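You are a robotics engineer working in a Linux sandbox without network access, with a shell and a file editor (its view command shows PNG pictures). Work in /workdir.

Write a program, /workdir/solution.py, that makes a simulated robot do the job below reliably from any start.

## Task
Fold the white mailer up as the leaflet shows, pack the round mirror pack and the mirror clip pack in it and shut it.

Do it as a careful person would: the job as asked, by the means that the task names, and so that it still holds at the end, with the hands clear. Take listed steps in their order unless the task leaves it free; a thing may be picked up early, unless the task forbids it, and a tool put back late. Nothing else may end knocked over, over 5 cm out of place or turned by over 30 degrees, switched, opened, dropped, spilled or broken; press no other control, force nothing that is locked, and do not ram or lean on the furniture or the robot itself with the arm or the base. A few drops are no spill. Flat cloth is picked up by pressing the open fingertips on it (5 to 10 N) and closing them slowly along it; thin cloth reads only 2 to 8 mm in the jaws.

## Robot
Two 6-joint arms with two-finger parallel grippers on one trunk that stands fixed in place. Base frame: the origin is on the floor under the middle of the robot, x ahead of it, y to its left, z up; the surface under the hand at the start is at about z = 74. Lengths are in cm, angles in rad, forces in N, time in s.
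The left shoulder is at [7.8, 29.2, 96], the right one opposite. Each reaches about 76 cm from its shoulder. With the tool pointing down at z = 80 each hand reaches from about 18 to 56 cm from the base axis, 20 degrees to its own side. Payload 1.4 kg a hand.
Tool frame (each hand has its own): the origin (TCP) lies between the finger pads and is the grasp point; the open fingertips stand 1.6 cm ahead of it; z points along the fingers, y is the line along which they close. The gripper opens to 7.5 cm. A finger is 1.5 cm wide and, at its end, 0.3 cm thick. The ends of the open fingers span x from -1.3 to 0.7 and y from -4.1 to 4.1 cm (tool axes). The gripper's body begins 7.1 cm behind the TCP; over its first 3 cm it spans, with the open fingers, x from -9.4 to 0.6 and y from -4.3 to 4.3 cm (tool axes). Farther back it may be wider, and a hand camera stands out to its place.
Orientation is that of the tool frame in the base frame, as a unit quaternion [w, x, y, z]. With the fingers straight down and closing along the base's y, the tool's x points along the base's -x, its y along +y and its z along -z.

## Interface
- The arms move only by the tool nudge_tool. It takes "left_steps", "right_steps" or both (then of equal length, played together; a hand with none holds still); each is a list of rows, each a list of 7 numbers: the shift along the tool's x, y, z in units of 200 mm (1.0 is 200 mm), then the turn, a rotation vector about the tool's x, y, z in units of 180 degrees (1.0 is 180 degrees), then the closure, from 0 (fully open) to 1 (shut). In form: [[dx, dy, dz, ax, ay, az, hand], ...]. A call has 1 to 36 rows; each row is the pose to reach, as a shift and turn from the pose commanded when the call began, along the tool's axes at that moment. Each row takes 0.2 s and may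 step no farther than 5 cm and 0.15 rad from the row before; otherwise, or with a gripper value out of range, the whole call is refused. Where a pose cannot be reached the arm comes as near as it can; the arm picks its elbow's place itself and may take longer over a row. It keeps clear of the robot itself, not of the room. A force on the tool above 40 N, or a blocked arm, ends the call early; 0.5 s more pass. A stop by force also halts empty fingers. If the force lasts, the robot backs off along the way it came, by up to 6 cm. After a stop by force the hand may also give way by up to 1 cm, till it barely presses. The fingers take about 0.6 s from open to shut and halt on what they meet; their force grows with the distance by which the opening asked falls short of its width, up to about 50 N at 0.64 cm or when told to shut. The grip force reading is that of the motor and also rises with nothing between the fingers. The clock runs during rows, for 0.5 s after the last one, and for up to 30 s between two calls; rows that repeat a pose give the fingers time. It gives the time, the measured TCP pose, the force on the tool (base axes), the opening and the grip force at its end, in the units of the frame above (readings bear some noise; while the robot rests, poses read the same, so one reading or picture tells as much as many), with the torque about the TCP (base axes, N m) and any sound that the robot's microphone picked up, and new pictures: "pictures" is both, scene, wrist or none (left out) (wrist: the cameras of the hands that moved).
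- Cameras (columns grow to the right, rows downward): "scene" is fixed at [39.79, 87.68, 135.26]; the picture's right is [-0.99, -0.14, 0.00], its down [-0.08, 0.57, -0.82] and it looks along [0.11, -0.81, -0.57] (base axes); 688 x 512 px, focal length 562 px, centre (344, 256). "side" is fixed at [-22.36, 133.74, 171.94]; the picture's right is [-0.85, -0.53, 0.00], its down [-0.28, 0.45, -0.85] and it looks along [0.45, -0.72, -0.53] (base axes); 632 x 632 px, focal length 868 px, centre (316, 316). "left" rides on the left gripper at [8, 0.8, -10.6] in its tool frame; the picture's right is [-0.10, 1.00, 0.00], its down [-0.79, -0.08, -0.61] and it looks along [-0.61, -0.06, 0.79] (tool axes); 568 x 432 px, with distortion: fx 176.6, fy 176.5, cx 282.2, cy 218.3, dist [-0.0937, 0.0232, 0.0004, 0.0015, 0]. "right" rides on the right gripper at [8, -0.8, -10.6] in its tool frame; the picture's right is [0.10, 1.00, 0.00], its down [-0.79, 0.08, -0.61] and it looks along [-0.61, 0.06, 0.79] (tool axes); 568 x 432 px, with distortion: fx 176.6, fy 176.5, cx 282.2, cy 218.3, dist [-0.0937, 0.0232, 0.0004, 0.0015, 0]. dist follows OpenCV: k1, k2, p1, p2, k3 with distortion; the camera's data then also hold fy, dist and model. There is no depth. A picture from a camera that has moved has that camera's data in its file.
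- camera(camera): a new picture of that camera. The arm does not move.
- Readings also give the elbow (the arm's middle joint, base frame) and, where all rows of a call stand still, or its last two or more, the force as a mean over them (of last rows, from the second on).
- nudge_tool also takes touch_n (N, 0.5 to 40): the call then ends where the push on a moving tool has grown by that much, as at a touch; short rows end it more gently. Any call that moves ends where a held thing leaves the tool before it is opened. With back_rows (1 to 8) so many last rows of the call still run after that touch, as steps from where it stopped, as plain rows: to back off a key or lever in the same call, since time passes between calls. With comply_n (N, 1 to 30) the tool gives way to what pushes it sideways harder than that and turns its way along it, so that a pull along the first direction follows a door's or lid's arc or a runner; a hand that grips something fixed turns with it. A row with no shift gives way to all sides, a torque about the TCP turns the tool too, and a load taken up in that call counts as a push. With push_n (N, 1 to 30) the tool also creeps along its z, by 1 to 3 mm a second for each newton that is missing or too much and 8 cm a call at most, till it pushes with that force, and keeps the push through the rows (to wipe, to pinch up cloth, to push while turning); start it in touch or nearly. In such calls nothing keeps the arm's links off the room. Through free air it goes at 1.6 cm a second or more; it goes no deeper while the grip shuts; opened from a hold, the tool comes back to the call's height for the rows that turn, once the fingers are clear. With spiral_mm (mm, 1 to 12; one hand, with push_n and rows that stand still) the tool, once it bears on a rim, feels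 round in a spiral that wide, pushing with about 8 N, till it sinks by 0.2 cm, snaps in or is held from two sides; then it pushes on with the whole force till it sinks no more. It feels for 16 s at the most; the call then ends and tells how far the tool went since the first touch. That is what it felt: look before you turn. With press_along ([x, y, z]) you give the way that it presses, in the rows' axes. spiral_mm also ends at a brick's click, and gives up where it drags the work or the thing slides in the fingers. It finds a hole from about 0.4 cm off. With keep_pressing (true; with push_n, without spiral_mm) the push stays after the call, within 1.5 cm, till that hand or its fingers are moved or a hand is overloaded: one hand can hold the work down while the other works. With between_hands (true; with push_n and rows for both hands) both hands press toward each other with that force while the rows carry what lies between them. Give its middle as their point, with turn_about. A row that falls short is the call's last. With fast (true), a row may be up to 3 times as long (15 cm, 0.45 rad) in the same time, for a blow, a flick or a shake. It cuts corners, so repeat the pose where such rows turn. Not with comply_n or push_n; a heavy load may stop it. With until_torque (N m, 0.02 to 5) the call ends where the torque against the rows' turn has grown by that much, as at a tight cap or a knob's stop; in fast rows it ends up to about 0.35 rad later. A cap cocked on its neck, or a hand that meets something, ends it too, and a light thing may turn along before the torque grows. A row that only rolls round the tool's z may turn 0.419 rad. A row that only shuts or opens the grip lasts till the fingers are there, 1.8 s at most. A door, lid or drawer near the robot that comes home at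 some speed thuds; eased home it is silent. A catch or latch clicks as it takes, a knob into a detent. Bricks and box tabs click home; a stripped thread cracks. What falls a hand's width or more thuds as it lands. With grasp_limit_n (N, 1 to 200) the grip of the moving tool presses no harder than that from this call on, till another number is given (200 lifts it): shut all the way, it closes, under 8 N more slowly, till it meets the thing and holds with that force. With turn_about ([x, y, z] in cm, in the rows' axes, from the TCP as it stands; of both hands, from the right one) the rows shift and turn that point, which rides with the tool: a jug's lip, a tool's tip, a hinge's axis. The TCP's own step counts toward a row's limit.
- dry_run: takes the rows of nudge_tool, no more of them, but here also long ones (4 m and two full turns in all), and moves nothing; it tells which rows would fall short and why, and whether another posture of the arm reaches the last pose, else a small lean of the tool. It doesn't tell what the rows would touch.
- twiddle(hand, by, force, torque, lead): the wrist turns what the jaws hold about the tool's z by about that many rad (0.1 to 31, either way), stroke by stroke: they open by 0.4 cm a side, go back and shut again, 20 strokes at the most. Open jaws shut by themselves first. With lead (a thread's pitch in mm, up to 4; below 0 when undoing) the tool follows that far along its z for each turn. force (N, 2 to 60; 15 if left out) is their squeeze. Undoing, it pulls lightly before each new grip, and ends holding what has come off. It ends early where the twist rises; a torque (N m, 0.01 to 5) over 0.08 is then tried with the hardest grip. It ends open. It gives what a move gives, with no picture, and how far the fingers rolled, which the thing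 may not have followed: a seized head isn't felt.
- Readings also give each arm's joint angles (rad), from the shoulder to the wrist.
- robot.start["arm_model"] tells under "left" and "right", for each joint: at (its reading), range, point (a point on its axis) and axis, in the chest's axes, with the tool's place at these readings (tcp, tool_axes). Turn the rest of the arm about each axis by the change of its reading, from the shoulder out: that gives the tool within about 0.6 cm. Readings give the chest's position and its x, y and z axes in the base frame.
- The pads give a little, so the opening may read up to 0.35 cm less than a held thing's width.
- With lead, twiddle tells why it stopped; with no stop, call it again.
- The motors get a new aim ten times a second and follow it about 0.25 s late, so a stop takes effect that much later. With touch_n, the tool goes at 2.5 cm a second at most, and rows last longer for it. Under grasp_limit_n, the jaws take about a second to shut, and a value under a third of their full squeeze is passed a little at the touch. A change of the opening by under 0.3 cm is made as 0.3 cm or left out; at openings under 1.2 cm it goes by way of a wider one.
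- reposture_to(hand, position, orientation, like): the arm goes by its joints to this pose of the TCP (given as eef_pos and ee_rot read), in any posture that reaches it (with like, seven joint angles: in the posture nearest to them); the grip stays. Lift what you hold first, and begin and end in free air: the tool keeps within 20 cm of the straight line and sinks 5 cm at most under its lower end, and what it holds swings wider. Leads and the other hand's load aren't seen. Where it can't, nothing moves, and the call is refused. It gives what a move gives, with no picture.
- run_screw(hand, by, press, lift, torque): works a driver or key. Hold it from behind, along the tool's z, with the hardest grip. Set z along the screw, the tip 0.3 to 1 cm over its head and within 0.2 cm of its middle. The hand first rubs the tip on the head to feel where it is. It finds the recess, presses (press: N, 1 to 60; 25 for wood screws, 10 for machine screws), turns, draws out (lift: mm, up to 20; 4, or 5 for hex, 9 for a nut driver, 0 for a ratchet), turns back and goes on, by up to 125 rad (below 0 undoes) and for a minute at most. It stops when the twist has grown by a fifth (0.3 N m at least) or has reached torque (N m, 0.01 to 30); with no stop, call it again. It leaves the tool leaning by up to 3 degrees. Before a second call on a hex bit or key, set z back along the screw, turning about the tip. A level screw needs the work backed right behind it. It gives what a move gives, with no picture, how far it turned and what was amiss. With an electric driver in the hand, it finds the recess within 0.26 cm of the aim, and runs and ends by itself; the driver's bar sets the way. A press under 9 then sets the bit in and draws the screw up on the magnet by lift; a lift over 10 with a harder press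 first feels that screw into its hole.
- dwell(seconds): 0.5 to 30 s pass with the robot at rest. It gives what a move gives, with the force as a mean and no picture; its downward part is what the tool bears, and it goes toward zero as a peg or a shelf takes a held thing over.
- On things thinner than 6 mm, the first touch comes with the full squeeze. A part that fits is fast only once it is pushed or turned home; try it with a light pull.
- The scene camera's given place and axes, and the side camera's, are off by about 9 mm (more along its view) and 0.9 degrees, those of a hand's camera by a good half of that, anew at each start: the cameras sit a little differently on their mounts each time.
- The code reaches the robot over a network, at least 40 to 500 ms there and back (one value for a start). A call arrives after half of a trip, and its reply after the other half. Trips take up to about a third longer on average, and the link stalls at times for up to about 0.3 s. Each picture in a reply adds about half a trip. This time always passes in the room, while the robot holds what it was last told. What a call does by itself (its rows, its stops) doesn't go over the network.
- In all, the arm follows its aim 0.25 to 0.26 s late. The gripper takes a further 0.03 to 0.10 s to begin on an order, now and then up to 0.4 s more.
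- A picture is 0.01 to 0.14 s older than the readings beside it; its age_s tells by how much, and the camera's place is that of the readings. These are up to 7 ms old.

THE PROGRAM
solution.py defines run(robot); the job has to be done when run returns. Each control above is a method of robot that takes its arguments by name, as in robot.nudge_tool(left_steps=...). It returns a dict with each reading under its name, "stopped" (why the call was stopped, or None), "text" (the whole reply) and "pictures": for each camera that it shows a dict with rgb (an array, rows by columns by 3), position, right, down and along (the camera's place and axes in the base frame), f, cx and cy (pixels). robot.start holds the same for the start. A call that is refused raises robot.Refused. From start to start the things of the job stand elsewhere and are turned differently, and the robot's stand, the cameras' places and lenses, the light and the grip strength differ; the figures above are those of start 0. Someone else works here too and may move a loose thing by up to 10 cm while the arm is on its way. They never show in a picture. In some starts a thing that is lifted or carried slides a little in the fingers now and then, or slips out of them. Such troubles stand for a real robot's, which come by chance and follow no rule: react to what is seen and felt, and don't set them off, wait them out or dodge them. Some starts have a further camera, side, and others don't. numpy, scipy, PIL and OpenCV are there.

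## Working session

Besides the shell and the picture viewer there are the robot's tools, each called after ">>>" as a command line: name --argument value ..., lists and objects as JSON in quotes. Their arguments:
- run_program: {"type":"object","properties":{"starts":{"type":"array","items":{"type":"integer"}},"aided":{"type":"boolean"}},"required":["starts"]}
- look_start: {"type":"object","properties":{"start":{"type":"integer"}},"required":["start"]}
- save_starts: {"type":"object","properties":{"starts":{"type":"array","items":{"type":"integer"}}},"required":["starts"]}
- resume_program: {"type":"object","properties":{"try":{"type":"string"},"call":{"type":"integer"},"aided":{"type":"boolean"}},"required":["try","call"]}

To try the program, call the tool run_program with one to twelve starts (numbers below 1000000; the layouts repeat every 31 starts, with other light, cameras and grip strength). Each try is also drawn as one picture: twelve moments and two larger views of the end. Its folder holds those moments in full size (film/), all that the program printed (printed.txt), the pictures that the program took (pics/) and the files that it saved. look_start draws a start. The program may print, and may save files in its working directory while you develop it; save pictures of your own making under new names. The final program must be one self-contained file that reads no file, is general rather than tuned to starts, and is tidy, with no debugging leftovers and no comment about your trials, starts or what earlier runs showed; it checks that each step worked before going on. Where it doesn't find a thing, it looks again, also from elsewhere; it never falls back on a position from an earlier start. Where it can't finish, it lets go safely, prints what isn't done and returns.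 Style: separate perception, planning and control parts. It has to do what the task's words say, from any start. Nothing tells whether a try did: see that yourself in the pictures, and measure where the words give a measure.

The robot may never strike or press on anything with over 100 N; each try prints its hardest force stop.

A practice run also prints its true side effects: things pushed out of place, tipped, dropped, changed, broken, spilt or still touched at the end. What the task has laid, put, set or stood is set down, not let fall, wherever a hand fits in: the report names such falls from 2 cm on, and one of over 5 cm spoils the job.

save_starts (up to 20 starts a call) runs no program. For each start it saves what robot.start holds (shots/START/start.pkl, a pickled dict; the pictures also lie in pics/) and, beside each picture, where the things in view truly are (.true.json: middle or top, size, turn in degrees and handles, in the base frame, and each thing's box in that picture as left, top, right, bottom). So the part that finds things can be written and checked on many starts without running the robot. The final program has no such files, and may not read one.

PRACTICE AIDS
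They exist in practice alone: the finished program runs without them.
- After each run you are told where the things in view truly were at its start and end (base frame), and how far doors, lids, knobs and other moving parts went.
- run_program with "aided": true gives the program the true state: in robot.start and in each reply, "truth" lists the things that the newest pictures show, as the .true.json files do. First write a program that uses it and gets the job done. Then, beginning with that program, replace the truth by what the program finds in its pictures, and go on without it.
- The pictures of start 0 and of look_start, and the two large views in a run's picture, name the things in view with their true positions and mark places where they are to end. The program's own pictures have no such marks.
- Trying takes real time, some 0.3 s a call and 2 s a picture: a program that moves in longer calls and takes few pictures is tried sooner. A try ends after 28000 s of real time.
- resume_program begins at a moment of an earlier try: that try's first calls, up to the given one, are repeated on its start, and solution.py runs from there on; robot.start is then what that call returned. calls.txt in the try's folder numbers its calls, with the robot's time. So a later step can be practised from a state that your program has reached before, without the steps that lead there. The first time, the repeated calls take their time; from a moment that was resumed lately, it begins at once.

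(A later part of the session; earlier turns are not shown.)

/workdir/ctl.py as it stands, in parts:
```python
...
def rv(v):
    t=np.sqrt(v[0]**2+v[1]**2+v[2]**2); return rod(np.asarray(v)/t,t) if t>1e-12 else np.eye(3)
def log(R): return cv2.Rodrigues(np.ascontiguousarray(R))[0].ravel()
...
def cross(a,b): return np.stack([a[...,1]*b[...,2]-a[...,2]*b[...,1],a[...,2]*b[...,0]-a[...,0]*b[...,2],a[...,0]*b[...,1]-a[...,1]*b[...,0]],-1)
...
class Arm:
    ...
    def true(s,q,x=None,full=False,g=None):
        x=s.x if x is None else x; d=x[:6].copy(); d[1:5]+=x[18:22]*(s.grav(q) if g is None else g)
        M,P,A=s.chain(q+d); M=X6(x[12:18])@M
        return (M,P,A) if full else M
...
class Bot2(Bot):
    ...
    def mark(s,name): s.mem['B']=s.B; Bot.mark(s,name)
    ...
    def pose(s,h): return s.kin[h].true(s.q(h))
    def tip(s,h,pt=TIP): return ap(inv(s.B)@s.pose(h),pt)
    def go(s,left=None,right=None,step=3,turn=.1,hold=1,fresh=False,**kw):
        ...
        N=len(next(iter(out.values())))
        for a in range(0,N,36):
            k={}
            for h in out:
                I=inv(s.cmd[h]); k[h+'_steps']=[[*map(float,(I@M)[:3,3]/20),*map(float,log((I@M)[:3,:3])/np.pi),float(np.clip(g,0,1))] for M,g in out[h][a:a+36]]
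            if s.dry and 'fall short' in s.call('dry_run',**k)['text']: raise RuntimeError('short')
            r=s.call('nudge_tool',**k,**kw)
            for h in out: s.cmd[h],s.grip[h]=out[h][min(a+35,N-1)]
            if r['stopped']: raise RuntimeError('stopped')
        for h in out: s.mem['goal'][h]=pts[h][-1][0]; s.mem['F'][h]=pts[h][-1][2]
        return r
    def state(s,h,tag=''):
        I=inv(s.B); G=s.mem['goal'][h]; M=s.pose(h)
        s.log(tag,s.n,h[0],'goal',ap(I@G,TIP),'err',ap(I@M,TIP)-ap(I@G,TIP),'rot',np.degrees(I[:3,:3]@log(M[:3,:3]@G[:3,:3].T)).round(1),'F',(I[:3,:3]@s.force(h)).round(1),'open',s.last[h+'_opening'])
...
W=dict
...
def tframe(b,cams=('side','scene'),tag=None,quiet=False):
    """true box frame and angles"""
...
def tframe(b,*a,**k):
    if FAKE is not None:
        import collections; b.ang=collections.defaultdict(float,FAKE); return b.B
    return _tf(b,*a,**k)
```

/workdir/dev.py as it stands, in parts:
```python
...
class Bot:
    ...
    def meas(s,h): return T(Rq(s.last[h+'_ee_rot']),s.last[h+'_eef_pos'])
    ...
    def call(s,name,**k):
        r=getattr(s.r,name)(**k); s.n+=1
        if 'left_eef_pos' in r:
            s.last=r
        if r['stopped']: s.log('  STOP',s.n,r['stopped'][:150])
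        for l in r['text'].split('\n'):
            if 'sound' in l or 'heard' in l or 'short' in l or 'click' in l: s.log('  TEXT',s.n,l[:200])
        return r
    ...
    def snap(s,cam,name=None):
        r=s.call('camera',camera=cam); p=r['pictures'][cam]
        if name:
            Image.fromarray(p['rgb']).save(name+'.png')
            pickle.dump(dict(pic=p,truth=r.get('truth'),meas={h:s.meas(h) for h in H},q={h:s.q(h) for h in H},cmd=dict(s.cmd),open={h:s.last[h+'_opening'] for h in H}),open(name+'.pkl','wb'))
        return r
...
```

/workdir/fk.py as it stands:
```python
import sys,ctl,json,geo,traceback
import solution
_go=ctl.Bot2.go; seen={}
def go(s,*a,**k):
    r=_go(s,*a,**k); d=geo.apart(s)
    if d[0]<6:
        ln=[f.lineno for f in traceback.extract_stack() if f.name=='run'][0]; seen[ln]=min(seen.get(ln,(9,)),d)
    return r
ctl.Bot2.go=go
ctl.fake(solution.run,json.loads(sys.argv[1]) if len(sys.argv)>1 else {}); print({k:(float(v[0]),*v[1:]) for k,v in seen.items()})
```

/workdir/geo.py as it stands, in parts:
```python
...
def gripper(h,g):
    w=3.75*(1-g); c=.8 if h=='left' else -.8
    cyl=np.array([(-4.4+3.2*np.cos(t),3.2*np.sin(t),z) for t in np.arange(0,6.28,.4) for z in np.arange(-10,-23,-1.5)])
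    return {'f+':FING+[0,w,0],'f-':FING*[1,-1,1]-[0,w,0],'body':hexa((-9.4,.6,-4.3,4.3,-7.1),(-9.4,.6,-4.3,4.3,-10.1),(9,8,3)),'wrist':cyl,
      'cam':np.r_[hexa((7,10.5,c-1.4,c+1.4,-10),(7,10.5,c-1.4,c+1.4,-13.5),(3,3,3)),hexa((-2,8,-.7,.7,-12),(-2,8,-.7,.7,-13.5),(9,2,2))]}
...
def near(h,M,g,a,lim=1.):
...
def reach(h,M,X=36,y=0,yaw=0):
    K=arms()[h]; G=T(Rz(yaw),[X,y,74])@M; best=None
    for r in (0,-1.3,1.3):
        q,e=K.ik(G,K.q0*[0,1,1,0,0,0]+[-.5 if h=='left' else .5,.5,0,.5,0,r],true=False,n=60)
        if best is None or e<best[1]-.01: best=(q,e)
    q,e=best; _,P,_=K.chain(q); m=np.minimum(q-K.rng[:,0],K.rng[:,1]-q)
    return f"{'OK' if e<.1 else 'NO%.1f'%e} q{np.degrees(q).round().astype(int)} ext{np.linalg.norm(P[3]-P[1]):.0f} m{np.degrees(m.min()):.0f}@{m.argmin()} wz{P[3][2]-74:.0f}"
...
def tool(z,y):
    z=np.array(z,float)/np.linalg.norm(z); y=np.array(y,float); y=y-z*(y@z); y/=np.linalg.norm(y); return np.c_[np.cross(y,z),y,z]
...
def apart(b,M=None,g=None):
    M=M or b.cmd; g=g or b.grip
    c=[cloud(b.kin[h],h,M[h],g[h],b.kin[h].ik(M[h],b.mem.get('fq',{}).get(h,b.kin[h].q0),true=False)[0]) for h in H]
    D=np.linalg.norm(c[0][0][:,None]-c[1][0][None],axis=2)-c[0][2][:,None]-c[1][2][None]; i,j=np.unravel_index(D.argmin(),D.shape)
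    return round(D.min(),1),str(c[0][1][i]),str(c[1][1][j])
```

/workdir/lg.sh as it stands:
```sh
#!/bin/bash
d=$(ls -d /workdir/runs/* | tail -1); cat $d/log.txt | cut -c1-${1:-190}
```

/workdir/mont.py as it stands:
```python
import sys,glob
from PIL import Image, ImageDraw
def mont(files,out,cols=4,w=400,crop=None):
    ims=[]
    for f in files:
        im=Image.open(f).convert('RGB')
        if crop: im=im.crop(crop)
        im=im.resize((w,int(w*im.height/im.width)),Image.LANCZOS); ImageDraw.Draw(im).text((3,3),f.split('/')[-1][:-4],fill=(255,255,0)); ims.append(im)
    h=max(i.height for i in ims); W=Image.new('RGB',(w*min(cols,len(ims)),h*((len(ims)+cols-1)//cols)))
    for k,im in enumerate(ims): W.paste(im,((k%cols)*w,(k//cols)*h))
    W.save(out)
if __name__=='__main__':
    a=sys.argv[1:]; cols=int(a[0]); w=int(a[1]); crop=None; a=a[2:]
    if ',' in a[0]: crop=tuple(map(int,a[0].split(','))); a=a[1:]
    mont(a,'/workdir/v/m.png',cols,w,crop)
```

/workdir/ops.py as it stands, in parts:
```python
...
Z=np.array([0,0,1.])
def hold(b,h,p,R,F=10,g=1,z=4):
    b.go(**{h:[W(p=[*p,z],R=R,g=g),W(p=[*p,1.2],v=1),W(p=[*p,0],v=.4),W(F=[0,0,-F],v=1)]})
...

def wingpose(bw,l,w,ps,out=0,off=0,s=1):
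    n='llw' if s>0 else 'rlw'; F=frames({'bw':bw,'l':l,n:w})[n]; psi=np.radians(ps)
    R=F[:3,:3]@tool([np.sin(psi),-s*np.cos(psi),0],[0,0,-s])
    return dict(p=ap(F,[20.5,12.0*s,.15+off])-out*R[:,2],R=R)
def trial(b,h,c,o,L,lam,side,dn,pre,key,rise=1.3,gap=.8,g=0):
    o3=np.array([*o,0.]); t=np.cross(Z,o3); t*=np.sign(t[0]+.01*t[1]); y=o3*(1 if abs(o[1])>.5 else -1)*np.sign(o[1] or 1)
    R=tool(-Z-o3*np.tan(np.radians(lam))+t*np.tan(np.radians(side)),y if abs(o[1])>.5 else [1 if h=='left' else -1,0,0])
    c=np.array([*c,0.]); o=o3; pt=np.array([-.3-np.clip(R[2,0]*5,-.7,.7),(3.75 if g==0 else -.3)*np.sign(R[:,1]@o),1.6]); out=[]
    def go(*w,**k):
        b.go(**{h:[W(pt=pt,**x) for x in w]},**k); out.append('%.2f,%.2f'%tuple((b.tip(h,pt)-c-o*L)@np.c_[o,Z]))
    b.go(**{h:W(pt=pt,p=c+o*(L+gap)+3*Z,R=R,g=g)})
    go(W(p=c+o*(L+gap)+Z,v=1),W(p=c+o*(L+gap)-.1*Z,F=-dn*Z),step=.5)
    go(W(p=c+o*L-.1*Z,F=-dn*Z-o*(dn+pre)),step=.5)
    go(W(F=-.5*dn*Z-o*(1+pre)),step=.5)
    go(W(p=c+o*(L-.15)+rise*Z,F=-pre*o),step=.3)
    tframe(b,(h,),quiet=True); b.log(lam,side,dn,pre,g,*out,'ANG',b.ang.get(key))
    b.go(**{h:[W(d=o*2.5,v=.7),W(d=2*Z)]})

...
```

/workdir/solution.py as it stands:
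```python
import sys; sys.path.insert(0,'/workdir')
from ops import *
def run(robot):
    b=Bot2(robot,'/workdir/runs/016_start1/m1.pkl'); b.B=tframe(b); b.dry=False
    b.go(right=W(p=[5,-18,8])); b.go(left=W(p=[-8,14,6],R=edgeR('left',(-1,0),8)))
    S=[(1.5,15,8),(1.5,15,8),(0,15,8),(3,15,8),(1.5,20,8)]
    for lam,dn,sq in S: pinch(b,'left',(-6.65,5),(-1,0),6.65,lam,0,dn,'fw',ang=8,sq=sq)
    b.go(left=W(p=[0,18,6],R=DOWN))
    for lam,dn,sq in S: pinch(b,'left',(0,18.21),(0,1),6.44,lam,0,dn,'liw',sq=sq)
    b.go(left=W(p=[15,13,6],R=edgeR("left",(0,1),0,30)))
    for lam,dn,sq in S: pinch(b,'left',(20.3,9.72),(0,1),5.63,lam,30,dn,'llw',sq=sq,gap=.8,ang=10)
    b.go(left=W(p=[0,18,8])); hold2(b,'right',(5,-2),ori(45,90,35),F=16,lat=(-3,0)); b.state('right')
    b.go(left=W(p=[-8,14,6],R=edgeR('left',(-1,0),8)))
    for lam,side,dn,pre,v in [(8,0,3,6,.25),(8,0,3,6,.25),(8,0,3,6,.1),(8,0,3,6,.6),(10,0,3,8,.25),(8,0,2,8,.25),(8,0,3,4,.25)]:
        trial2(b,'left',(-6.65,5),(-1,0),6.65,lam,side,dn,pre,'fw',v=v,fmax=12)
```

```bash
cd /workdir && ./lg.sh
```

```text
T 127 [36.5 -0.2] -2.0 
P 1.5 0 15 8 0.78,-0.08|-0.06,0.12 0.39,-0.09|0.08,0.10 g6.2 0.11,0.84|0.14,0.16 ANG 7.6 [-0.04 -0.  ]
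P 1.5 0 15 8 0.94,-0.05|0.10,0.11 0.41,-0.06|0.32,0.14 g9.2 0.20,0.83|0.17,0.15 ANG 8.2 [-0.16 -0.01]
P 0 0 15 8 0.87,0.09|0.06,0.11 0.23,-0.01|0.13,0.10 g11.4 0.05,0.94|0.02,0.14 ANG 8.5 [-0.04 -0.  ]
P 3 0 15 8 0.96,-0.06|0.16,0.21 0.56,-0.08|1.12,0.14 g9.9 0.30,0.73|0.89,0.18 ANG 7.2 [-0.24  0.03]
P 1.5 0 20 8 0.78,-0.12|-0.06,0.07 0.66,-0.12|0.03,0.07 g5.5 0.14,0.72|-0.12,0.11 ANG 7.0 [-0.08 -0.  ]
P 1.5 0 15 8 0.68,-0.30|-0.37,-0.08 0.12,-0.33|0.03,-0.12 g7.7 -0.09,1.02|-0.07,-0.02 ANG 9.7 [-0.07  0.23]
P 1.5 0 15 8 0.65,-0.36|-0.40,-0.13 0.28,-0.35|-0.07,-0.14 g6.7 -0.18,1.05|-0.12,-0.01 ANG 8.5 [-0.    0.17]
P 0 0 15 8 0.39,-0.30|-0.66,-0.13 0.03,-0.31|-0.49,-0.10 g5.5 -0.28,1.20|-0.48,0.01 ANG 8.8 [-0.01  0.06]
P 3 0 15 8 0.66,-0.33|-0.35,0.01 0.23,-0.33|0.87,-0.09 g6.6 0.04,0.95|0.74,0.07 ANG 10.8 [-0.05  0.38]
P 1.5 0 20 8 0.58,-0.37|-0.44,-0.14 0.19,-0.37|-0.16,-0.16 g6.4 -0.15,0.93|-0.11,-0.06 ANG 10.0 [-0.   0.2]
P 1.5 30 15 8 0.88,-0.33|-0.97,-0.12 0.76,-0.34|-0.89,-0.13 g5.2 -1.12,0.67|-0.99,0.07 ANG 1.2 [0.12 0.13]
P 1.5 30 15 8 1.09,-0.31|-0.77,-0.09 0.40,-0.32|-0.29,-0.10 g6.8 0.05,0.79|-0.57,0.03 ANG 10.9 [0.22 0.25]
P 0 30 15 8 0.84,-0.30|-0.98,-0.10 0.54,-0.29|-0.75,-0.09 g4.9 -0.08,0.90|-0.94,0.07 ANG 10.1 [0.1 0.1]
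P 3 30 15 8 1.00,-0.45|-0.85,-0.18 0.36,-0.37|0.36,-0.14 g6.1 0.14,0.68|0.21,0.06 ANG 8.7 [0.09 0.19]
  STOP 231 stopped in row 13 (left hand): the arm was blocked (hand on something outside); the commanded pose is now the measured one
```

```bash
cd /workdir
cat > t.py <<'EOF'
from ops import *
def rng(h,c,o,side,X,yaw,flip=1):
    o3=np.array([*o,0.]); t=np.cross(Z,o3); R0=tool(-Z+t*np.tan(np.radians(side)),o3*flip); sg=flip; pi=np.array([-.3,-3.5*sg,1.6]); best=-1
    for a in range(0,91,5):
        M=at([*c,.3],rv(np.cross(o3,Z)*np.radians(a))@R0,pi); r=reach(h,M,X,0,yaw); m=int(r.split(' m')[1].split('@')[0])
        G=T(Rz(yaw),[X,0,74])@M; P=ap(G,np.vstack(list(gripper(h,0).values())))
        if not r.startswith('OK') or m<5 or ((P[:,0]<17)&(P[:,2]<86)).any(): break
        best=a
    return best
print('front wall, left hand')
for X in (30,34,38):
  for y in (8,0,-8):
    print(X,y,{f:[rng('left',(-6.3,y),(-1,0),s,X,0,f) for s in (-30,-15,0,15,30,45)] for f in (1,-1)})
print('left wing')
for X in (30,34,38):
    print(X,{h:[rng(h,(20.5,9),(0,1),-s,X,0) for s in (0,15,30,45)] for h in H})
print('left flap')
for X in (30,34,38):
    print(X,{h:[rng(h,(0,17.5),(0,1),-s,X,0) for s in (0,15,30,45)] for h in H})
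EOF
python3 t.py
```

```text
front wall, left hand
30 8 {1: [-1, -1, -1, -1, -1, -1], -1: [-1, -1, -1, -1, -1, -1]}
30 0 {1: [-1, -1, -1, -1, -1, -1], -1: [-1, -1, -1, -1, -1, -1]}
30 -8 {1: [-1, -1, -1, -1, -1, -1], -1: [-1, -1, -1, -1, -1, -1]}
34 8 {1: [-1, -1, -1, -1, -1, -1], -1: [25, 35, 45, 50, 60, 65]}
34 0 {1: [-1, -1, -1, -1, -1, -1], -1: [0, 25, 40, 50, 60, 70]}
34 -8 {1: [-1, -1, -1, -1, -1, -1], -1: [-1, 5, 25, 45, 60, 75]}
38 8 {1: [-1, -1, -1, -1, -1, 65], -1: [20, 30, 40, 45, 50, 60]}
38 0 {1: [-1, -1, -1, -1, -1, -1], -1: [-1, 20, 30, 40, 55, 65]}
38 -8 {1: [-1, -1, -1, -1, -1, -1], -1: [-1, -1, 20, 35, 50, 65]}
left wing
30 {'left': [10, 35, 55, 80], 'right': [-1, -1, -1, 80]}
34 {'left': [-1, 20, 45, 80], 'right': [-1, -1, -1, 90]}
38 {'left': [-1, 5, 35, 80], 'right': [-1, -1, -1, -1]}
left flap
30 {'left': [55, -1, -1, -1], 'right': [-1, -1, -1, -1]}
34 {'left': [55, 65, 70, -1], 'right': [-1, -1, -1, -1]}
38 {'left': [50, 60, 75, 80], 'right': [-1, -1, -1, 75]}
```

```bash
cd /workdir && ls runs/016_start1 | head -20; cat runs/016_start1/solution.py; grep -v ' [lr] goal' runs/016_start1/log.txt | head -20; python3 - <<'EOF'
import json,glob
for s in range(31):
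    t={}
    for f in glob.glob(f'/workdir/shots/{s}/pics/*.true.json'):
        for x in json.load(open(f))['things']: t[x['name']]=x
    m=t['white mailer']; g=lambda n:t[n]['centre'][:2] if n in t else None
    print(s,m['centre'][:2],round(m['yaw']+90),g('round mirror pack'),g('mirror clip pack'),end=' | ' if s%2==0 else '\n')
EOF
```

```text
calls.txt
film
film.png
log.txt
m1.pkl
pics
printed.txt
solution.py
import sys; sys.path.insert(0,'/workdir')
from ctl import *
def run(robot):
    b=Bot2(robot,'/workdir/runs/009_start1/m0.pkl'); b.B=tframe(b)
    for F,mu,tg in ((8,.5,(37,0,-5)),(12,.5,(34,0,0)),(12,.8,(34,4,0)),(8,.8,(36,0,0))):
        Bn=T(Rz(tg[2]),[tg[0],tg[1],74]); pl=(0,9);pr=(0,-9)
        b.go(left=W(p=[*pl,4],R=ori(-30,-45,10),g=1),right=W(p=[*pr,4],R=ori(30,45,10),g=1))
        b.go(left=W(p=[*pl,1]),right=W(p=[*pr,1]))
        b.go(left=W(p=[*pl,0],F=[0,0,-F]),right=W(p=[*pr,0],F=[0,0,-F]),step=.7); b.state('left'); b.state('right')
        D=inv(b.B)@Bn; w={}
        for h,p in (('left',pl),('right',pr)):
            e=ap(D,[*p,0]); u=e-[*p,0]; u/=np.linalg.norm(u); w[h]=[W(F=u*mu*F+[0,0,-F]),W(p=e,F=u*mu*F+[0,0,-F])]
        b.go(**w,step=.7); b.state('left'); b.state('right')
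        b.go(left=W(F=[0,0,-F]),right=W(F=[0,0,-F]),step=1); b.state('left'); b.state('right')
        b.go(left=W(d=[0,0,3]),right=W(d=[0,0,3]),step=1)
        b.B=tframe(b)
    b.mark('m1')
T 69 [40.3  0.4] -9.8 
T 83 [38.3  0.2] -7.9 
T 97 [35.2  0.1] -4.8 
T 111 [33.6  5.3] 3.1 
T 125 [36.5 -0.2] -2.0 
MARK m1 call 125
0 [41.4, 7.1] -26 [49.8, 44.1] [52.3, -24.6] | 1 [41.9, 0.4] -12 [47.3, 37.3] [47.7, -33.3]
2 [34.0, -1.9] -13 [38.1, 43.7] [40.7, -31.4] | 3 [37.6, -4.8] -27 [43.2, 30.7] [45.1, -34.8]
4 [39.0, 10.8] 28 [41.4, 41.2] [44.1, -23.5] | 5 [32.1, -0.8] -16 [43.4, 37.7] [39.8, -31.7]
6 [31.8, 13.8] -29 [37.6, 53.0] [31.4, -22.1] | 7 [29.2, 18.0] -15 [32.4, 49.8] [39.0, -17.5]
8 [46.3, 6.8] 39 [48.7, 37.5] [47.0, -31.8] | 9 [38.6, 17.0] 35 [45.0, 47.2] [39.8, -12.6]
10 [29.5, 0.5] 29 [32.5, 42.8] [29.1, -28.2] | 11 [38.7, 13.8] -22 [39.7, 42.5] [39.1, -27.9]
12 [43.6, 10.1] -27 [47.1, 45.0] [48.2, -23.3] | 13 [41.3, 3.9] 13 [49.8, 40.0] [52.8, -28.4]
14 [40.9, 3.1] 38 [48.3, 36.3] [41.2, -38.5] | 15 [38.0, 7.3] 11 [40.7, 36.6] [38.1, -23.8]
16 [41.7, 3.5] 38 [36.0, 37.4] [35.3, -31.6] | 17 [42.9, 14.7] 31 [45.7, 49.8] [44.6, -16.2]
18 [32.0, 18.3] -27 [40.3, 47.7] [36.0, -16.9] | 19 [43.1, 15.4] -9 [46.7, 51.3] [50.6, -23.0]
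20 [39.7, 22.3] 35 [35.0, 51.2] [43.4, -19.6] | 21 [39.9, 0.7] 36 [47.2, 42.7] [39.9, -26.3]
22 [36.6, 13.0] -4 [38.8, 43.8] [37.9, -20.8] | 23 [42.6, 5.4] 19 [43.8, 41.3] [39.6, -24.6]
24 [40.2, 17.1] -28 [43.7, 48.1] [45.1, -18.7] | 25 [32.0, 9.0] 5 [39.7, 43.2] [39.3, -32.6]
26 [36.6, 9.2] 38 [43.1, 43.9] [45.4, -21.9] | 27 [32.8, -4.0] -34 [42.7, 32.3] [36.9, -39.9]
28 [36.5, 19.2] -7 [37.8, 52.7] [37.1, -16.4] | 29 [42.8, 12.0] -14 [51.4, 42.0] [47.1, -28.0]
30 [46.3, 18.4] 27 [49.8, 46.9] [55.6, -23.0] | 
```

```bash
cd /workdir && python3 - <<'EOF'
s=open('ctl.py').read()
s=s.replace("""            if r['stopped']: raise RuntimeError('stopped')""","""            if r['stopped']:
                for h in out: s.cmd[h]=s.meas(h); s.mem['goal'][h]=s.pose(h); s.mem['F'][h]=np.zeros(3)
                raise RuntimeError('stopped')""")
open('ctl.py','w').write(s)
s=open('ops.py').read()
s=s[:s.index('def hold(')]+s[s.index('def wingpose'):s.index('def trial(')]+'''
def guard(f):
    def run(robot):
        try: f(robot)
        except RuntimeError as e:
            import traceback,sys
            if ctl.FAKE is not None: raise
            print(e,[x.lineno for x in traceback.extract_tb(sys.exc_info()[2])[1:]])
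    return run
import ctl
def hold(b,h,p,R,F=12,g=1,z=4,z1=0):
    b.go(**{h:[W(p=[*p,z],R=R,g=g),W(p=[*p,z1+1.2],v=1),W(p=[*p,z1],v=.4),W(F=[0,0,-F],v=1)]})
def unhold(b,h,z=4): b.go(**{h:[W(F=[0,0,0],v=1),W(d=[0,0,z])]})
def drag(b,X,y,yaw,F=10,P=((0,8.5),(0,-8.5)),R=(ori(-30,-45,12),ori(30,45,12)),z=5):
    Bn=T(Rz(yaw),[X,y,74]); P={h:np.array([*p,0.]) for h,p in zip(H,P)}; B0=b.B; R={h:B0[:3,:3].T@r for h,r in zip(H,R)}
    b.go(**{h:[W(p=P[h]+z*Z,R=R[h],g=1),W(p=P[h]+1.2*Z,v=1.5),W(p=P[h],v=.4),W(F=-F*Z,v=1)] for h in H})
    t0={h:b.tip(h)*[1,1,0] for h in H}; D=inv(B0)@Bn; tg={h:ap(D,t0[h]) for h in H}; off={h:np.zeros(3) for h in H}
    for k in range(4):
        e={h:(tg[h]-b.tip(h))*[1,1,0] for h in H}; b.log(' drag',*[e[h][:2] for h in H])
        if max(np.linalg.norm(e[h]) for h in H)<.6: break
        u={h:e[h]/max(np.linalg.norm(e[h]),.6)*(.5+.1*k)*F for h in H}
        b.go(**{h:[W(F=u[h]-F*Z),W(p=tg[h],F=u[h]-F*Z)] for h in H},step=.8)
    b.go(**{h:[W(p=b.tip(h)*[1,1,0],F=-F*Z,v=1),W(F=0*Z,v=1),W(d=z*Z)] for h in H})
def edgeR(h,o,side,lam=1.5):
    """side>0: top leans to the hand's own side (front wall) or toward the robot"""
    o3=np.array([*o,0.]); s=1 if h=='left' else -1
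    if abs(o[1])>.5: t=np.array([1,0,0]); y=[0,1,0]
    else: t=np.array([0,-s,0]); y=[s,0,0]
    return rv(np.cross(Z,o3)*np.radians(lam))@tool(-Z+t*np.tan(np.radians(side)),y)
def pinch(b,h,c,o,L,side,ang,dn=15,sq=12,gap=.5,z=3):
    R=edgeR(h,o,side); c=np.array([*c,0.]); o=np.array([*o,0.]); x=-.3-np.clip(R[2,0]*5,-.7,.7); sg=np.sign(R[:,1]@o); pm=np.array([x,0,1.6]); out=[]
    def go(*w,**k):
        b.go(**{h:list(w)},**k); w=b.last[h+'_opening']/2
        out.append('%.2f,%.2f|%.2f,%.2f'%(*((b.tip(h,[x,w*sg,1.6])-c)@np.c_[o,Z]),*((b.tip(h,[x,-w*sg,1.6])-c)@np.c_[o,Z])))
    m=c+o*(L+gap-3.75)
    go(W(pt=pm,p=m+z*Z,R=R,g=0),W(pt=pm,p=m+Z,v=1),W(pt=pm,p=m,v=.4),W(F=-dn*Z,v=1))
    go(W(g=.3,F=-dn*Z),hold=4,grasp_limit_n=sq); w=b.last[h+'_opening']/2
    pi=np.array([x,-w*sg,1.6]); p=ap(inv(b.B)@b.mem['goal'][h],pi); p[:2]=b.tip(h,pi)[:2]; p[2]=.1
    go(*[W(pt=pi,p=p,R=rv(np.cross(o,Z)*np.radians(a))@R,F=-dn*Z) for a in np.linspace(0,ang,int(ang/10)+2)[1:]],step=.8)
    b.log('P',*out); return pi
'''
open('ops.py','w').write(s)
EOF
cat > solution.py <<'EOF'
import sys; sys.path.insert(0,'/workdir')
from ops import *
@guard
def run(robot):
    b=Bot2(robot,'/workdir/runs/016_start1/m1.pkl'); b.B=tframe(b); b.dry=False
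    drag(b,35,0,20); b.B=tframe(b,('left','right','side'))
    if ctl.FAKE is not None: b.B=T(Rz(20),[35,0,74])
    b.go(right=W(p=[-2,-12,6]))
    pinch(b,'left',(21,9.72),(0,1),5.63,15,55); tframe(b,('left',)); b.snap('side','s1')
    b.go(left=[W(g=0,F=[0,0,-12]),W(F=[0,0,0],v=1),W(d=[0,4,3],v=1)]); b.go(left=W(d=[0,3,4],R=edgeR('left',(0,1),15))); b.B=tframe(b,('left','side'))
    hold(b,'right',(-1,-4),ori(30,60,25)); b.B=tframe(b,('left','side'))
    b.mark('m3')
    w=b.ang['llw']; P=wingpose
    b.go(left=[W(**P(0,0,40,8,7),g=.6),W(**P(0,0,40,8,4.5,.1),v=.7),W(**P(0,0,40,8,0,.6),v=.7)]); b.state('left'); b.snap('side','s2')
    b.go(left=W(**P(0,0,40,8),g=1),hold=5,grasp_limit_n=20); b.state('left'); tframe(b,('left',))
    for k,a in enumerate([(15,-2,38,6),(30,-5,35,4),(45,-10,33,-2),(60,-15,30,-8),(75,-20,25,-15),(90,-25,20,-22),(105,-30,12,-26),(120,-35,5,-30),(140,-40,-5,-30),(156,-42,-10,-30)]):
        b.go(left=W(**P(*a),v=1))
        if k%2: b.state('left'); tframe(b,('side','left'))
    b.snap('side','s3'); b.call('dwell',seconds=20)
    b.go(left=[W(**P(*a),v=1) for a in [(140,-40,-5,-30),(120,-35,0,-30),(105,-28,0,-25)]])
    b.go(left=W(g=.3),hold=3); tframe(b); b.go(left=W(d=[0,8,0]),step=1); tframe(b); b.snap('side','s4'); b.mark('m4')
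EOF
sed -i "s/if f.name=='run'\]\[0\]/if f.name=='run'][-1]/" fk.py; python3 fk.py
```

```text
UNREACHABLE left [16.44 14.96  2.68] [0.5  1.29 0.79 1.5  2.28 0.89] 0.30911763245730567
[(10, 'run'), (9, 'run'), (45, 'pinch'), (39, 'go'), (5, 'go'), (85, 'go')]
{6: (5.6, 'body', 'body'), 8: (3.8, 'body', 'body')}
```

```bash
cd /workdir && cat > t.py <<'EOF'
from ops import *
def rng(h,c,o,side,X,y,yaw):
    o3=np.array([*o,0.]); R0=edgeR(h,o,side); pi=np.array([-.3,-3.5*np.sign(R0[:,1]@o3),1.6]); best=-1
    for a in range(0,91,5):
        M=at([*c,.3],rv(np.cross(o3,Z)*np.radians(a))@R0,pi); r=reach(h,M,X,y,yaw); m=int(r.split(' m')[1].split('@')[0]); ext=int(r.split('ext')[1].split()[0])
        G=T(Rz(yaw),[X,y,74])@M; P=ap(G,np.vstack(list(gripper(h,0).values())))
        if not r.startswith('OK') or m<7 or ext>48 or ((P[:,0]<17)&(P[:,2]<86)).any(): break
        best=a
    return best
for X in (29,33,37):
  for y in (0,6):
    print(X,y,{yaw:[rng('left',(21,9),(0,1),s,X,y,yaw) for s in (10,20,30)] for yaw in (0,15,30)})
EOF
python3 t.py
```

```text
29 0 {0: [15, 30, 50], 15: [30, 40, 50], 30: [35, 45, 50]}
29 6 {0: [30, 50, 65], 15: [40, 50, 60], 30: [45, 50, 55]}
33 0 {0: [-1, 20, 35], 15: [20, 30, 40], 30: [30, 40, 45]}
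33 6 {0: [10, 35, 55], 15: [25, 40, 55], 30: [35, 45, 55]}
37 0 {0: [-1, 0, 25], 15: [5, 20, 30], 30: [20, 30, 35]}
37 6 {0: [-1, 15, 40], 15: [10, 25, 45], 30: [25, 35, 45]}
```

```bash
cd /workdir && sed -i 's/drag(b,35,0,20)/drag(b,35,6,0)/; s/T(Rz(20),\[35,0,74\])/T(Rz(0),[35,6,74])/; s/5.63,15,55)/5.63,30,45)/; s/(0,1),15)))/(0,1),30)))/' solution.py; python3 fk.py
```

```text
UNREACHABLE left [-2.03 11.97  9.56] [-0.06  0.17  2.44  0.5   0.56 -2.02] 0.7070105150968582
[(10, 'run'), (17, 'run'), (5, 'go'), (85, 'go')]
{6: (5.6, 'body', 'body'), 9: (2.3, 'wrist', 'body'), 10: (5.4, 'wrist', 'body')}
```

```bash
cd /workdir && cat > t.py <<'EOF'
from ops import *
def ok(a,X,y):
    w=wingpose(*a); M=at(w['p'],w['R']); r=reach('left',M,X,y); G=T(p=[X,y,74])@M; P=ap(G,np.vstack(list(gripper('left',1).values())))
    return (r.split(' wz')[0].split('] ')[1] if r.startswith('OK') else 'NO')+(' PLATE' if ((P[:,0]<17)&(P[:,2]<86)).any() else '')+' '+near('left',M,1,{'bw':a[0],'l':a[1],'llw':a[2]},1).replace('f+:llw=0.0','').replace('f-:llw=0.0','')
for a in [(0,0,40,8),(30,-8,35,0),(60,-20,30,-8),(90,-35,25,-15),(120,-48,15,-20),(140,-55,10,-20),(156,-60,10,-20),(156,-60,10,0),(156,-60,0,-20),(156,-70,10,-10),(156,-50,0,-20),(156,-50,0,0),(156,-50,-10,-10)]:
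    print(a,[ok(a,X,y) for X,y in ((30,6),(37,6),(35,3))])
EOF
python3 t.py
```

```text
(0, 0, 40, 8) ['ext43 m38@4  ', 'ext50 m38@4  ', 'ext47 m39@4  ']
(30, -8, 35, 0) ['ext39 m32@4  ', 'ext45 m32@4  ', 'ext43 m33@4  ']
(60, -20, 30, -8) ['ext35 m27@4  ', 'ext42 m28@4  ', 'ext39 m29@4  ']
(90, -35, 25, -15) ['ext31 m25@4  ', 'ext38 m26@4  ', 'ext35 m27@4  ']
(120, -48, 15, -20) ['ext27 m22@4  ', 'ext34 m22@4  ', 'ext30 m23@4  ']
(140, -55, 10, -20) ['ext23 m19@4  ', 'ext29 m19@4  ', 'ext26 m20@4  ']
(156, -60, 10, -20) ['ext18 m17@4  ', 'ext24 m17@4  ', 'ext19 m20@4  ']
(156, -60, 10, 0) ['NO   cam:table=-1.1', 'NO   cam:table=-1.1', 'NO   cam:table=-1.1']
(156, -60, 0, -20) ['ext24 m1@5  ', 'ext30 m7@5  ', 'ext26 m18@4  ']
(156, -70, 10, -10) ['ext23 m9@4  ', 'ext28 m9@4  ', 'ext22 m10@4  ']
(156, -50, 0, -20) ['NO  ', 'ext26 m4@5  ', 'ext22 m18@4  ']
(156, -50, 0, 0) ['NO   cam:table=-0.8', 'NO   cam:table=-0.8', 'NO   cam:table=-0.8']
(156, -50, -10, -10) ['NO  ', 'NO  ', 'NO  ']
```

```bash
cd /workdir && cat > t.py <<'EOF'
from ops import *
for R in (ori(90,0,25),ori(90,45,30),ori(70,30,30),ori(60,45,35),ori(45,30,35)):
  for p in ((-4,-5),(-3,-8)):
    M=at([*p,.3],R); print(p,reach('right',M,35,6),reach('right',M,29,6)[:3],[near('right',M,1,{'bw':a[0],'l':a[1]},2).replace('f+:table=0.3 f-:table=0.3','') for a in [(140,-55),(156,-60)]],ap(M,np.vstack(list(gripper('right',1).values())))[:,0].min().round())
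EOF
python3 t.py
```

```text
(-4, -5) OK q[ 64  42 106  20 112 -29] ext36 m66@4 wz24 OK  ['f+:table=0.2 f-:table=0.3', 'f+:table=0.2 f-:table=0.3'] -17.0
(-3, -8) OK q[ 60  38 113  15 112 -32] ext33 m62@2 wz24 OK  ['f+:table=0.2 f-:table=0.3', 'f+:table=0.2 f-:table=0.3'] -16.0
(-4, -5) OK q[ 57  31 128  -8  96 -34] ext28 m47@2 wz24 OK  ['f+:table=-0.1 f-:table=0.0', 'f+:table=-0.1 f-:table=0.0'] -16.0
(-3, -8) OK q[ 53  28 133 -11  94 -38] ext26 m42@2 wz24 OK  ['f+:table=-0.1 f-:table=0.0', 'f+:table=-0.1 f-:table=0.0 body:l=1.8 body:rlw=1.7'] -15.0
(-4, -5) OK q[ 59  33 123  -3 104 -14] ext30 m52@2 wz24 OK  ['f+:table=-0.1 f-:table=0.0', 'f+:table=-0.1 f-:table=0.0 body:l=1.1'] -16.0
(-3, -8) OK q[ 55  30 129  -6 102 -18] ext28 m46@2 wz24 OK  ['f+:table=-0.1 f-:table=0.0', 'f+:table=-0.1 f-:table=0.0 body:l=0.1 body:tf=1.1 body:rlw=1.9'] -15.0
(-4, -5) OK q[ 54  30 132 -16  95  -7] ext27 m43@2 wz24 OK  ['f+:table=-0.2 f-:table=-0.1', 'f+:table=-0.2 f-:table=-0.1 body:l=0.0 body:tf=0.8'] -15.0
(-3, -8) OK q[ 50  28 136 -19  93 -11] ext25 m39@2 wz24 OK  ['f+:table=-0.2 f-:table=-0.1 body:l=1.6', 'f+:table=-0.2 f-:table=-0.1 f-:l=1.3 body:l=0.0 body:tf=0.2 body:rlw=0.4'] -14.0
(-4, -5) OK q[ 57  31 129 -11 105   8] ext28 m46@2 wz24 OK  ['f+:table=-0.2 f-:table=-0.1', 'f+:table=-0.2 f-:table=-0.1 body:l=0.0 body:tf=0.9'] -18.0
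(-3, -8) OK q[ 53  28 134 -15 103   4] ext26 m41@2 wz24 OK  ['f+:table=-0.2 f-:table=-0.1 body:l=1.5', 'f+:table=-0.2 f-:table=-0.1 f-:l=1.3 f-:rlw=2.0 body:l=0.0 body:tf=0.2 body:rlw=0.3'] -17.0
```

```bash
cd /workdir && python3 - <<'EOF'
s=open('solution.py').read()
s=s.replace("b.go(right=W(p=[-2,-12,6]))","b.go(right=W(p=[-4,-16,6],R=ori(90,0,25)))").replace("(-1,-4),ori(30,60,25)","(-4,-5),ori(90,0,25)")
i=s.index("enumerate(")+10; j=s.index("):\n        b.go(left=W(**P(*a)")
s=s[:i]+"[(15,-4,38,4),(30,-8,35,0),(45,-14,33,-4),(60,-20,30,-8),(75,-28,28,-12),(90,-35,25,-15),(105,-42,20,-18),(120,-48,15,-20),(140,-55,10,-20),(156,-60,10,-20)]"+s[j:]
s=s.replace("[(140,-40,-5,-30),(120,-35,0,-30),(105,-28,0,-25)]","[(140,-55,10,-20),(120,-45,10,-20),(100,-35,10,-18)]")
open('solution.py','w').write(s)
EOF
python3 fk.py
```

```text
UNREACHABLE left [ 8.14 18.97 13.4 ] [-0.27  0.82  1.42  1.5   0.45 -1.77] 0.212712116686062
[(10, 'run'), (21, 'run'), (5, 'go'), (85, 'go')]
{6: (5.6, 'body', 'body')}
```

```bash
cd /workdir && sed -i 's/b.go(left=W(d=\[0,8,0\]),step=1)/b.go(left=[W(**P(100,-35,10,-18,2.5)),W(**P(100,-35,20,-18,6))],step=1)/' solution.py; python3 fk.py
```

```text
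fake ok
{6: (5.6, 'body', 'body')}
```

>>> resume_program --try "016_start1" --call 125 --aided true

```text
start 1: the program ran to its end; ended at 209 s after 55 calls; force stops 0; side effects: mailer is still touched; picture: runs/026_start1/film.png
truly, at the start (base frame, cm): white mailer middle [41.9, 0.4, 74.1], turned -102.0 degrees; round mirror pack middle [47.3, 37.3, 75.0], turned 138.0 degrees; white mailer inside top [42.3, 0.3, 74.3], turned -102.0 degrees; mirror clip pack middle [47.7, -33.3, 75.0], turned -54.0 degrees; white mailer right front ear middle [29.4, -10.8, 74.1], turned to -0.0 degrees (shut 90.0, open 0.0); white mailer left front ear middle [35.0, 15.6, 74.1], turned to -0.0 degrees (shut 90.0, open 0.0); white mailer right outer wall middle [38.9, -13.5, 74.1], turned to 0.0 degrees (shut 90.0, open 0.0); white mailer right wall top middle [38.1, -17.1, 74.1], turned to 0.0 degrees (shut 90.0, open 0.0); white mailer left wall top middle [45.6, 17.9, 74.1], turned to 0.0 degrees (shut 90.0, open 0.0); white mailer left outer wall middle [44.8, 14.3, 74.1], turned to 0.0 degrees (shut 90.0, open 0.0); white mailer right inner wall middle [37.4, -20.7, 74.1], turned to 0.0 degrees (shut 90.0, open 0.0); white mailer left inner wall middle [46.3, 21.4, 74.1], turned to 0.0 degrees (shut 90.0, open 0.0); white mailer front wall middle [32.1, 2.4, 74.1], turned to 0.0 degrees (shut 90.0, open 0.0); white mailer right back ear middle [48.7, -14.9, 74.1], turned to 0.0 degrees (shut 90.0, open 0.0); white mailer left back ear middle [54.3, 11.5, 74.1], turned to 0.0 degrees (shut 90.0, open 0.0); white mailer back wall middle [51.7, -1.7, 74.1], turned to -0.0 degrees (shut 90.0, open 0.0)
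truly, at the end (base frame, cm): white mailer middle [35.3, 5.0, 74.1], turned -87.0 degrees; round mirror pack middle [47.3, 37.3, 75.0], turned 138.0 degrees; white mailer inside top [35.7, 5.0, 74.3], turned -87.0 degrees; mirror clip pack middle [47.7, -33.3, 75.0], turned -54.0 degrees; white mailer front wall middle [25.3, 4.5, 74.2], turned to 0.1 degrees (shut 90.0, open 0.0); white mailer right front ear middle [26.1, -8.9, 74.2], turned to 0.0 degrees (shut 90.0, open 0.0); white mailer right outer wall middle [36.0, -9.2, 74.1], turned to 0.0 degrees (shut 90.0, open 0.0); white mailer right wall top middle [36.2, -12.9, 74.2], turned to -0.0 degrees (shut 90.0, open 0.0); white mailer back wall middle [45.3, 5.5, 74.2], turned to -0.0 degrees (shut 90.0, open 0.0); white mailer right inner wall middle [36.3, -16.5, 74.2], turned to -0.0 degrees (shut 90.0, open 0.0); white mailer right back ear middle [45.8, -8.0, 74.2], turned to 0.0 degrees (shut 90.0, open 0.0); white mailer left back ear middle [44.5, 19.0, 74.2], turned to 0.1 degrees (shut 90.0, open 0.0); white mailer left wall top middle [34.4, 22.9, 74.2], turned to 0.0 degrees (shut 90.0, open 0.0); white mailer left inner wall middle [34.3, 26.5, 74.2], turned to 0.0 degrees (shut 90.0, open 0.0); white mailer left outer wall middle [34.6, 19.2, 74.2], turned to 0.0 degrees (shut 90.0, open 0.0); white mailer left front ear middle [24.8, 18.0, 74.2], turned to 0.0 degrees (shut 90.0, open 0.0)
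truly, parts that move: white mailer right front ear turns from 90 (shut) to 0 (open) degrees: -0 at the start, -0 to -0 on the way, 0 at the end; white mailer left front ear turns from 90 (shut) to 0 (open) degrees: -0 at the start, -0 to -0 on the way, 0 at the end; white mailer right outer wall turns from 90 (shut) to 0 (open) degrees: 0 at the start, 0 to 0 on the way, 0 at the end; white mailer right wall top turns from 90 (shut) to 0 (open) degrees: 0 at the start, 0 to 0 on the way, -0 at the end; white mailer left wall top turns from 90 (shut) to 0 (open) degrees: 0 at the start, 0 to 0 on the way, 0 at the end; white mailer left outer wall turns from 90 (shut) to 0 (open) degrees: 0 at the start, 0 to 0.1 on the way, 0 at the end; white mailer right inner wall turns from 90 (shut) to 0 (open) degrees: 0 at the start, 0 to 0 on the way, -0 at the end; white mailer left inner wall turns from 90 (shut) to 0 (open) degrees: 0 at the start, 0 to 0 on the way, 0 at the end
```

```bash
cd /workdir && ./lg.sh; d=$(ls -d runs/* | tail -1); python3 mont.py 2 500 150,60,600,480 $d/s?.png
```

```text
T 127 [36.5 -0.2] -2.0 
 drag [-2.02  6.12] [-1.41  6.14]
 drag [-0.06  0.18] [-0.14  0.49]
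T 133 [35.4  4.5] -0.3 
P 6.28,-0.34|-1.21,-0.15 5.76,-0.37|0.09,-0.18 3.64,3.86|-0.36,0.31
T 138 [35.6  4.6] -0.5 llw=45
T 143 [35.2  5. ] 2.5 llw=17
T 146 [35.3  5. ] 2.6 llw=17
MARK m3 call 146
 147 l goal [20.5  11.08  2.08] err [-0.02  0.39 -0.07] rot [0.9 0.8 0.3] F [-8.5 -0.2  4.4] open 2.97
 149 l goal [20.5  11.47  1.62] err [-0.02  0.15 -0.03] rot [0.1 0.4 0. ] F [-6.8 -1.   2.8] open 0.0
T 150 [35.3  5. ] 2.7 llw=14
 152 l goal [18.59 11.59  7.39] err [-0.2   0.05 -0.22] rot [0.6 0.4 0. ] F [ 6.  -0.5 -2.5] open 0.0
T 154 [35.3  5. ] 2.6 llw=14
 156 l goal [14.74 11.69 11.43] err [-0.17  0.06 -0.28] rot [0.3 0.7 0.5] F [ 6.3 -0.2 -1.1] open 0.0
T 158 [35.3  5. ] 2.6 llw=14
 160 l goal [ 9.95 11.79 13.26] err [-0.21  0.12 -0.34] rot [0.6 0.4 0.5] F [ 5.5  1.2 -1.2] open 0.0
T 162 [35.3  5. ] 2.6 llw=14
 164 l goal [ 4.93 11.92 12.93] err [-0.07  0.13 -0.24] rot [0.4 0.6 0.2] F [ 4.2 -0.3 -1.2] open 0.0
T 166 [35.3  5. ] 2.6 
 168 l goal [-0.63 11.97  9.93] err [-0.13  0.17 -0.15] rot [ 0.5  0.4 -0. ] F [ 3.7  1.1 -1.7] open 0.0
T 170 [35.3  5. ] 2.6 
T 176 [35.3  5. ] 2.6 llw=14
T 179 [35.3  5. ] 2.6 
MARK m4 call 180
```

View /workdir/v/m.png

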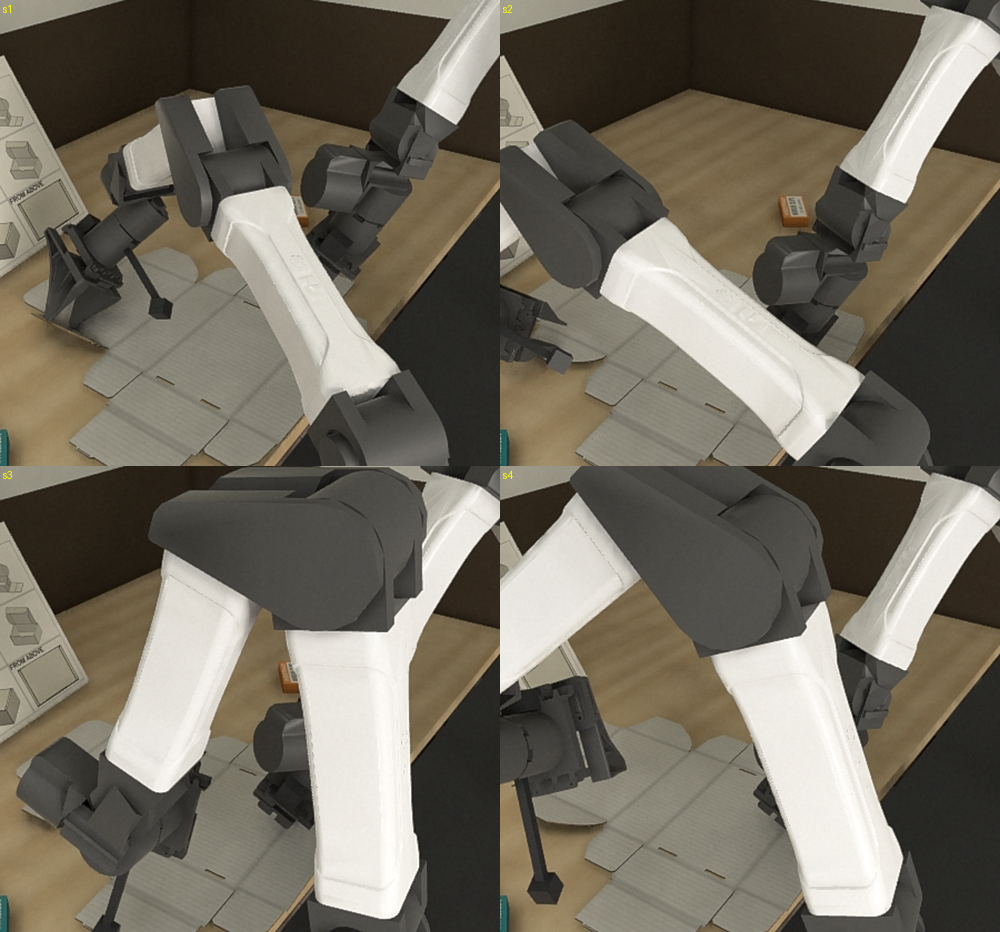

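```bash
cd /workdir && cat > solution.py <<'EOF'
import sys; sys.path.insert(0,'/workdir')
from ops import *
@guard
def run(robot):
    b=Bot2(robot,'/workdir/runs/026_start1/m3.pkl'); b.dry=False
    P=wingpose; R=P(0,0,30,4)['R']; lo=np.array([-.3,-1.9*np.sign(R[2,1]),1.6])
    b.go(left=[W(pt=lo,p=[21,17,3],R=R,g=.5),W(pt=lo,p=[21,16.5,.7],v=1),W(pt=lo,p=[20.7,13.6,.7],v=.7),W(**P(0,0,30,4,0,1.2),v=.7)]); b.state('left'); b.snap('left','s2')
    b.go(left=W(**P(0,0,30,4),g=1),hold=5,grasp_limit_n=20); b.state('left'); tframe(b,('left',))
    for k,a in enumerate([(15,-4,30,2),(30,-8,30,0),(45,-14,30,-4),(60,-20,30,-8),(75,-28,28,-12),(90,-35,25,-15),(105,-42,20,-18),(120,-48,15,-20),(140,-55,10,-20),(156,-60,10,-20)]):
        b.go(left=W(**P(*a),v=1))
        if k%2: b.state('left'); tframe(b,('side','left'))
    b.snap('side','s3'); b.call('dwell',seconds=20)
    b.go(left=[W(**P(*a),v=1) for a in [(140,-55,10,-20),(120,-45,10,-20),(100,-35,10,-18)]])
    b.go(left=W(g=.3),hold=3); tframe(b); b.go(left=[W(**P(100,-35,10,-18,2.5)),W(**P(100,-35,20,-18,6))],step=1); tframe(b); b.snap('side','s4'); b.mark('m4')
EOF
python3 fk.py
```

```text
fake ok
{}
```

>>> resume_program --try "026_start1" --call 146 --aided true

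```text
start 1: the program ran to its end; ended at 209 s after 34 calls; force stops 0; side effects: mailer is still touched; picture: runs/027_start1/film.png
truly, at the start (base frame, cm): white mailer middle [41.9, 0.4, 74.1], turned -102.0 degrees; round mirror pack middle [47.3, 37.3, 75.0], turned 138.0 degrees; white mailer inside top [42.3, 0.3, 74.3], turned -102.0 degrees; mirror clip pack middle [47.7, -33.3, 75.0], turned -54.0 degrees; white mailer right front ear middle [29.4, -10.8, 74.1], turned to -0.0 degrees (shut 90.0, open 0.0); white mailer left front ear middle [35.0, 15.6, 74.1], turned to -0.0 degrees (shut 90.0, open 0.0); white mailer right outer wall middle [38.9, -13.5, 74.1], turned to 0.0 degrees (shut 90.0, open 0.0); white mailer right wall top middle [38.1, -17.1, 74.1], turned to 0.0 degrees (shut 90.0, open 0.0); white mailer left wall top middle [45.6, 17.9, 74.1], turned to 0.0 degrees (shut 90.0, open 0.0); white mailer left outer wall middle [44.8, 14.3, 74.1], turned to 0.0 degrees (shut 90.0, open 0.0); white mailer right inner wall middle [37.4, -20.7, 74.1], turned to 0.0 degrees (shut 90.0, open 0.0); white mailer left inner wall middle [46.3, 21.4, 74.1], turned to 0.0 degrees (shut 90.0, open 0.0); white mailer front wall middle [32.1, 2.4, 74.1], turned to 0.0 degrees (shut 90.0, open 0.0); white mailer right back ear middle [48.7, -14.9, 74.1], turned to 0.0 degrees (shut 90.0, open 0.0); white mailer left back ear middle [54.3, 11.5, 74.1], turned to 0.0 degrees (shut 90.0, open 0.0); white mailer back wall middle [51.7, -1.7, 74.1], turned to -0.0 degrees (shut 90.0, open 0.0)
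truly, at the end (base frame, cm): white mailer middle [34.6, 5.4, 74.1], turned -83.0 degrees; round mirror pack middle [47.3, 37.3, 75.0], turned 138.0 degrees; white mailer inside top [35.0, 5.4, 74.3], turned -83.0 degrees; mirror clip pack middle [47.7, -33.3, 75.0], turned -54.0 degrees; white mailer front wall middle [24.7, 4.2, 74.2], turned to 1.3 degrees (shut 90.0, open 0.0); white mailer right front ear middle [26.4, -9.2, 74.2], turned to 0.1 degrees (shut 90.0, open 0.0); white mailer right outer wall middle [36.2, -8.7, 74.2], turned to 0.7 degrees (shut 90.0, open 0.0); white mailer left lid wing middle [47.8, 19.1, 84.8], turned to 19.8 degrees (shut 90.0, open 0.0); white mailer right wall top middle [36.7, -12.4, 74.2], turned to -0.0 degrees (shut 90.0, open 0.0); white mailer left back ear middle [41.7, 19.8, 76.6], turned to 0.1 degrees (shut 90.0, open 0.0); white mailer back wall middle [43.4, 6.4, 76.7], turned to 48.8 degrees (shut 90.0, open 0.0); white mailer right back ear middle [44.9, -7.0, 76.6], turned to 0.0 degrees (shut 90.0, open 0.0); white mailer right inner wall middle [37.1, -16.0, 74.3], turned to -0.0 degrees (shut 90.0, open 0.0); white mailer left wall top middle [32.5, 23.2, 74.2], turned to 0.0 degrees (shut 90.0, open 0.0); white mailer left outer wall middle [32.9, 19.5, 74.2], turned to 0.2 degrees (shut 90.0, open 0.0); white mailer left inner wall middle [32.0, 26.8, 74.2], turned to 0.0 degrees (shut 90.0, open 0.0)
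truly, parts that move: white mailer right front ear turns from 90 (shut) to 0 (open) degrees: -0 at the start, -0 to 0.1 on the way, 0.1 at the end; white mailer left front ear turns from 90 (shut) to 0 (open) degrees: -0 at the start, -0 to -0 on the way, 0 at the end; white mailer right outer wall turns from 90 (shut) to 0 (open) degrees: 0 at the start, 0 to 1.1 on the way, 0.7 at the end; white mailer right wall top turns from 90 (shut) to 0 (open) degrees: 0 at the start, 0 to 0 on the way, -0 at the end; white mailer left wall top turns from 90 (shut) to 0 (open) degrees: 0 at the start, 0 to 0 on the way, 0 at the end; white mailer left outer wall turns from 90 (shut) to 0 (open) degrees: 0 at the start, 0 to 0.3 on the way, 0.2 at the end; white mailer right inner wall turns from 90 (shut) to 0 (open) degrees: 0 at the start, 0 to 0 on the way, -0 at the end; white mailer left inner wall turns from 90 (shut) to 0 (open) degrees: 0 at the start, 0 to 0 on the way, 0 at the end
```

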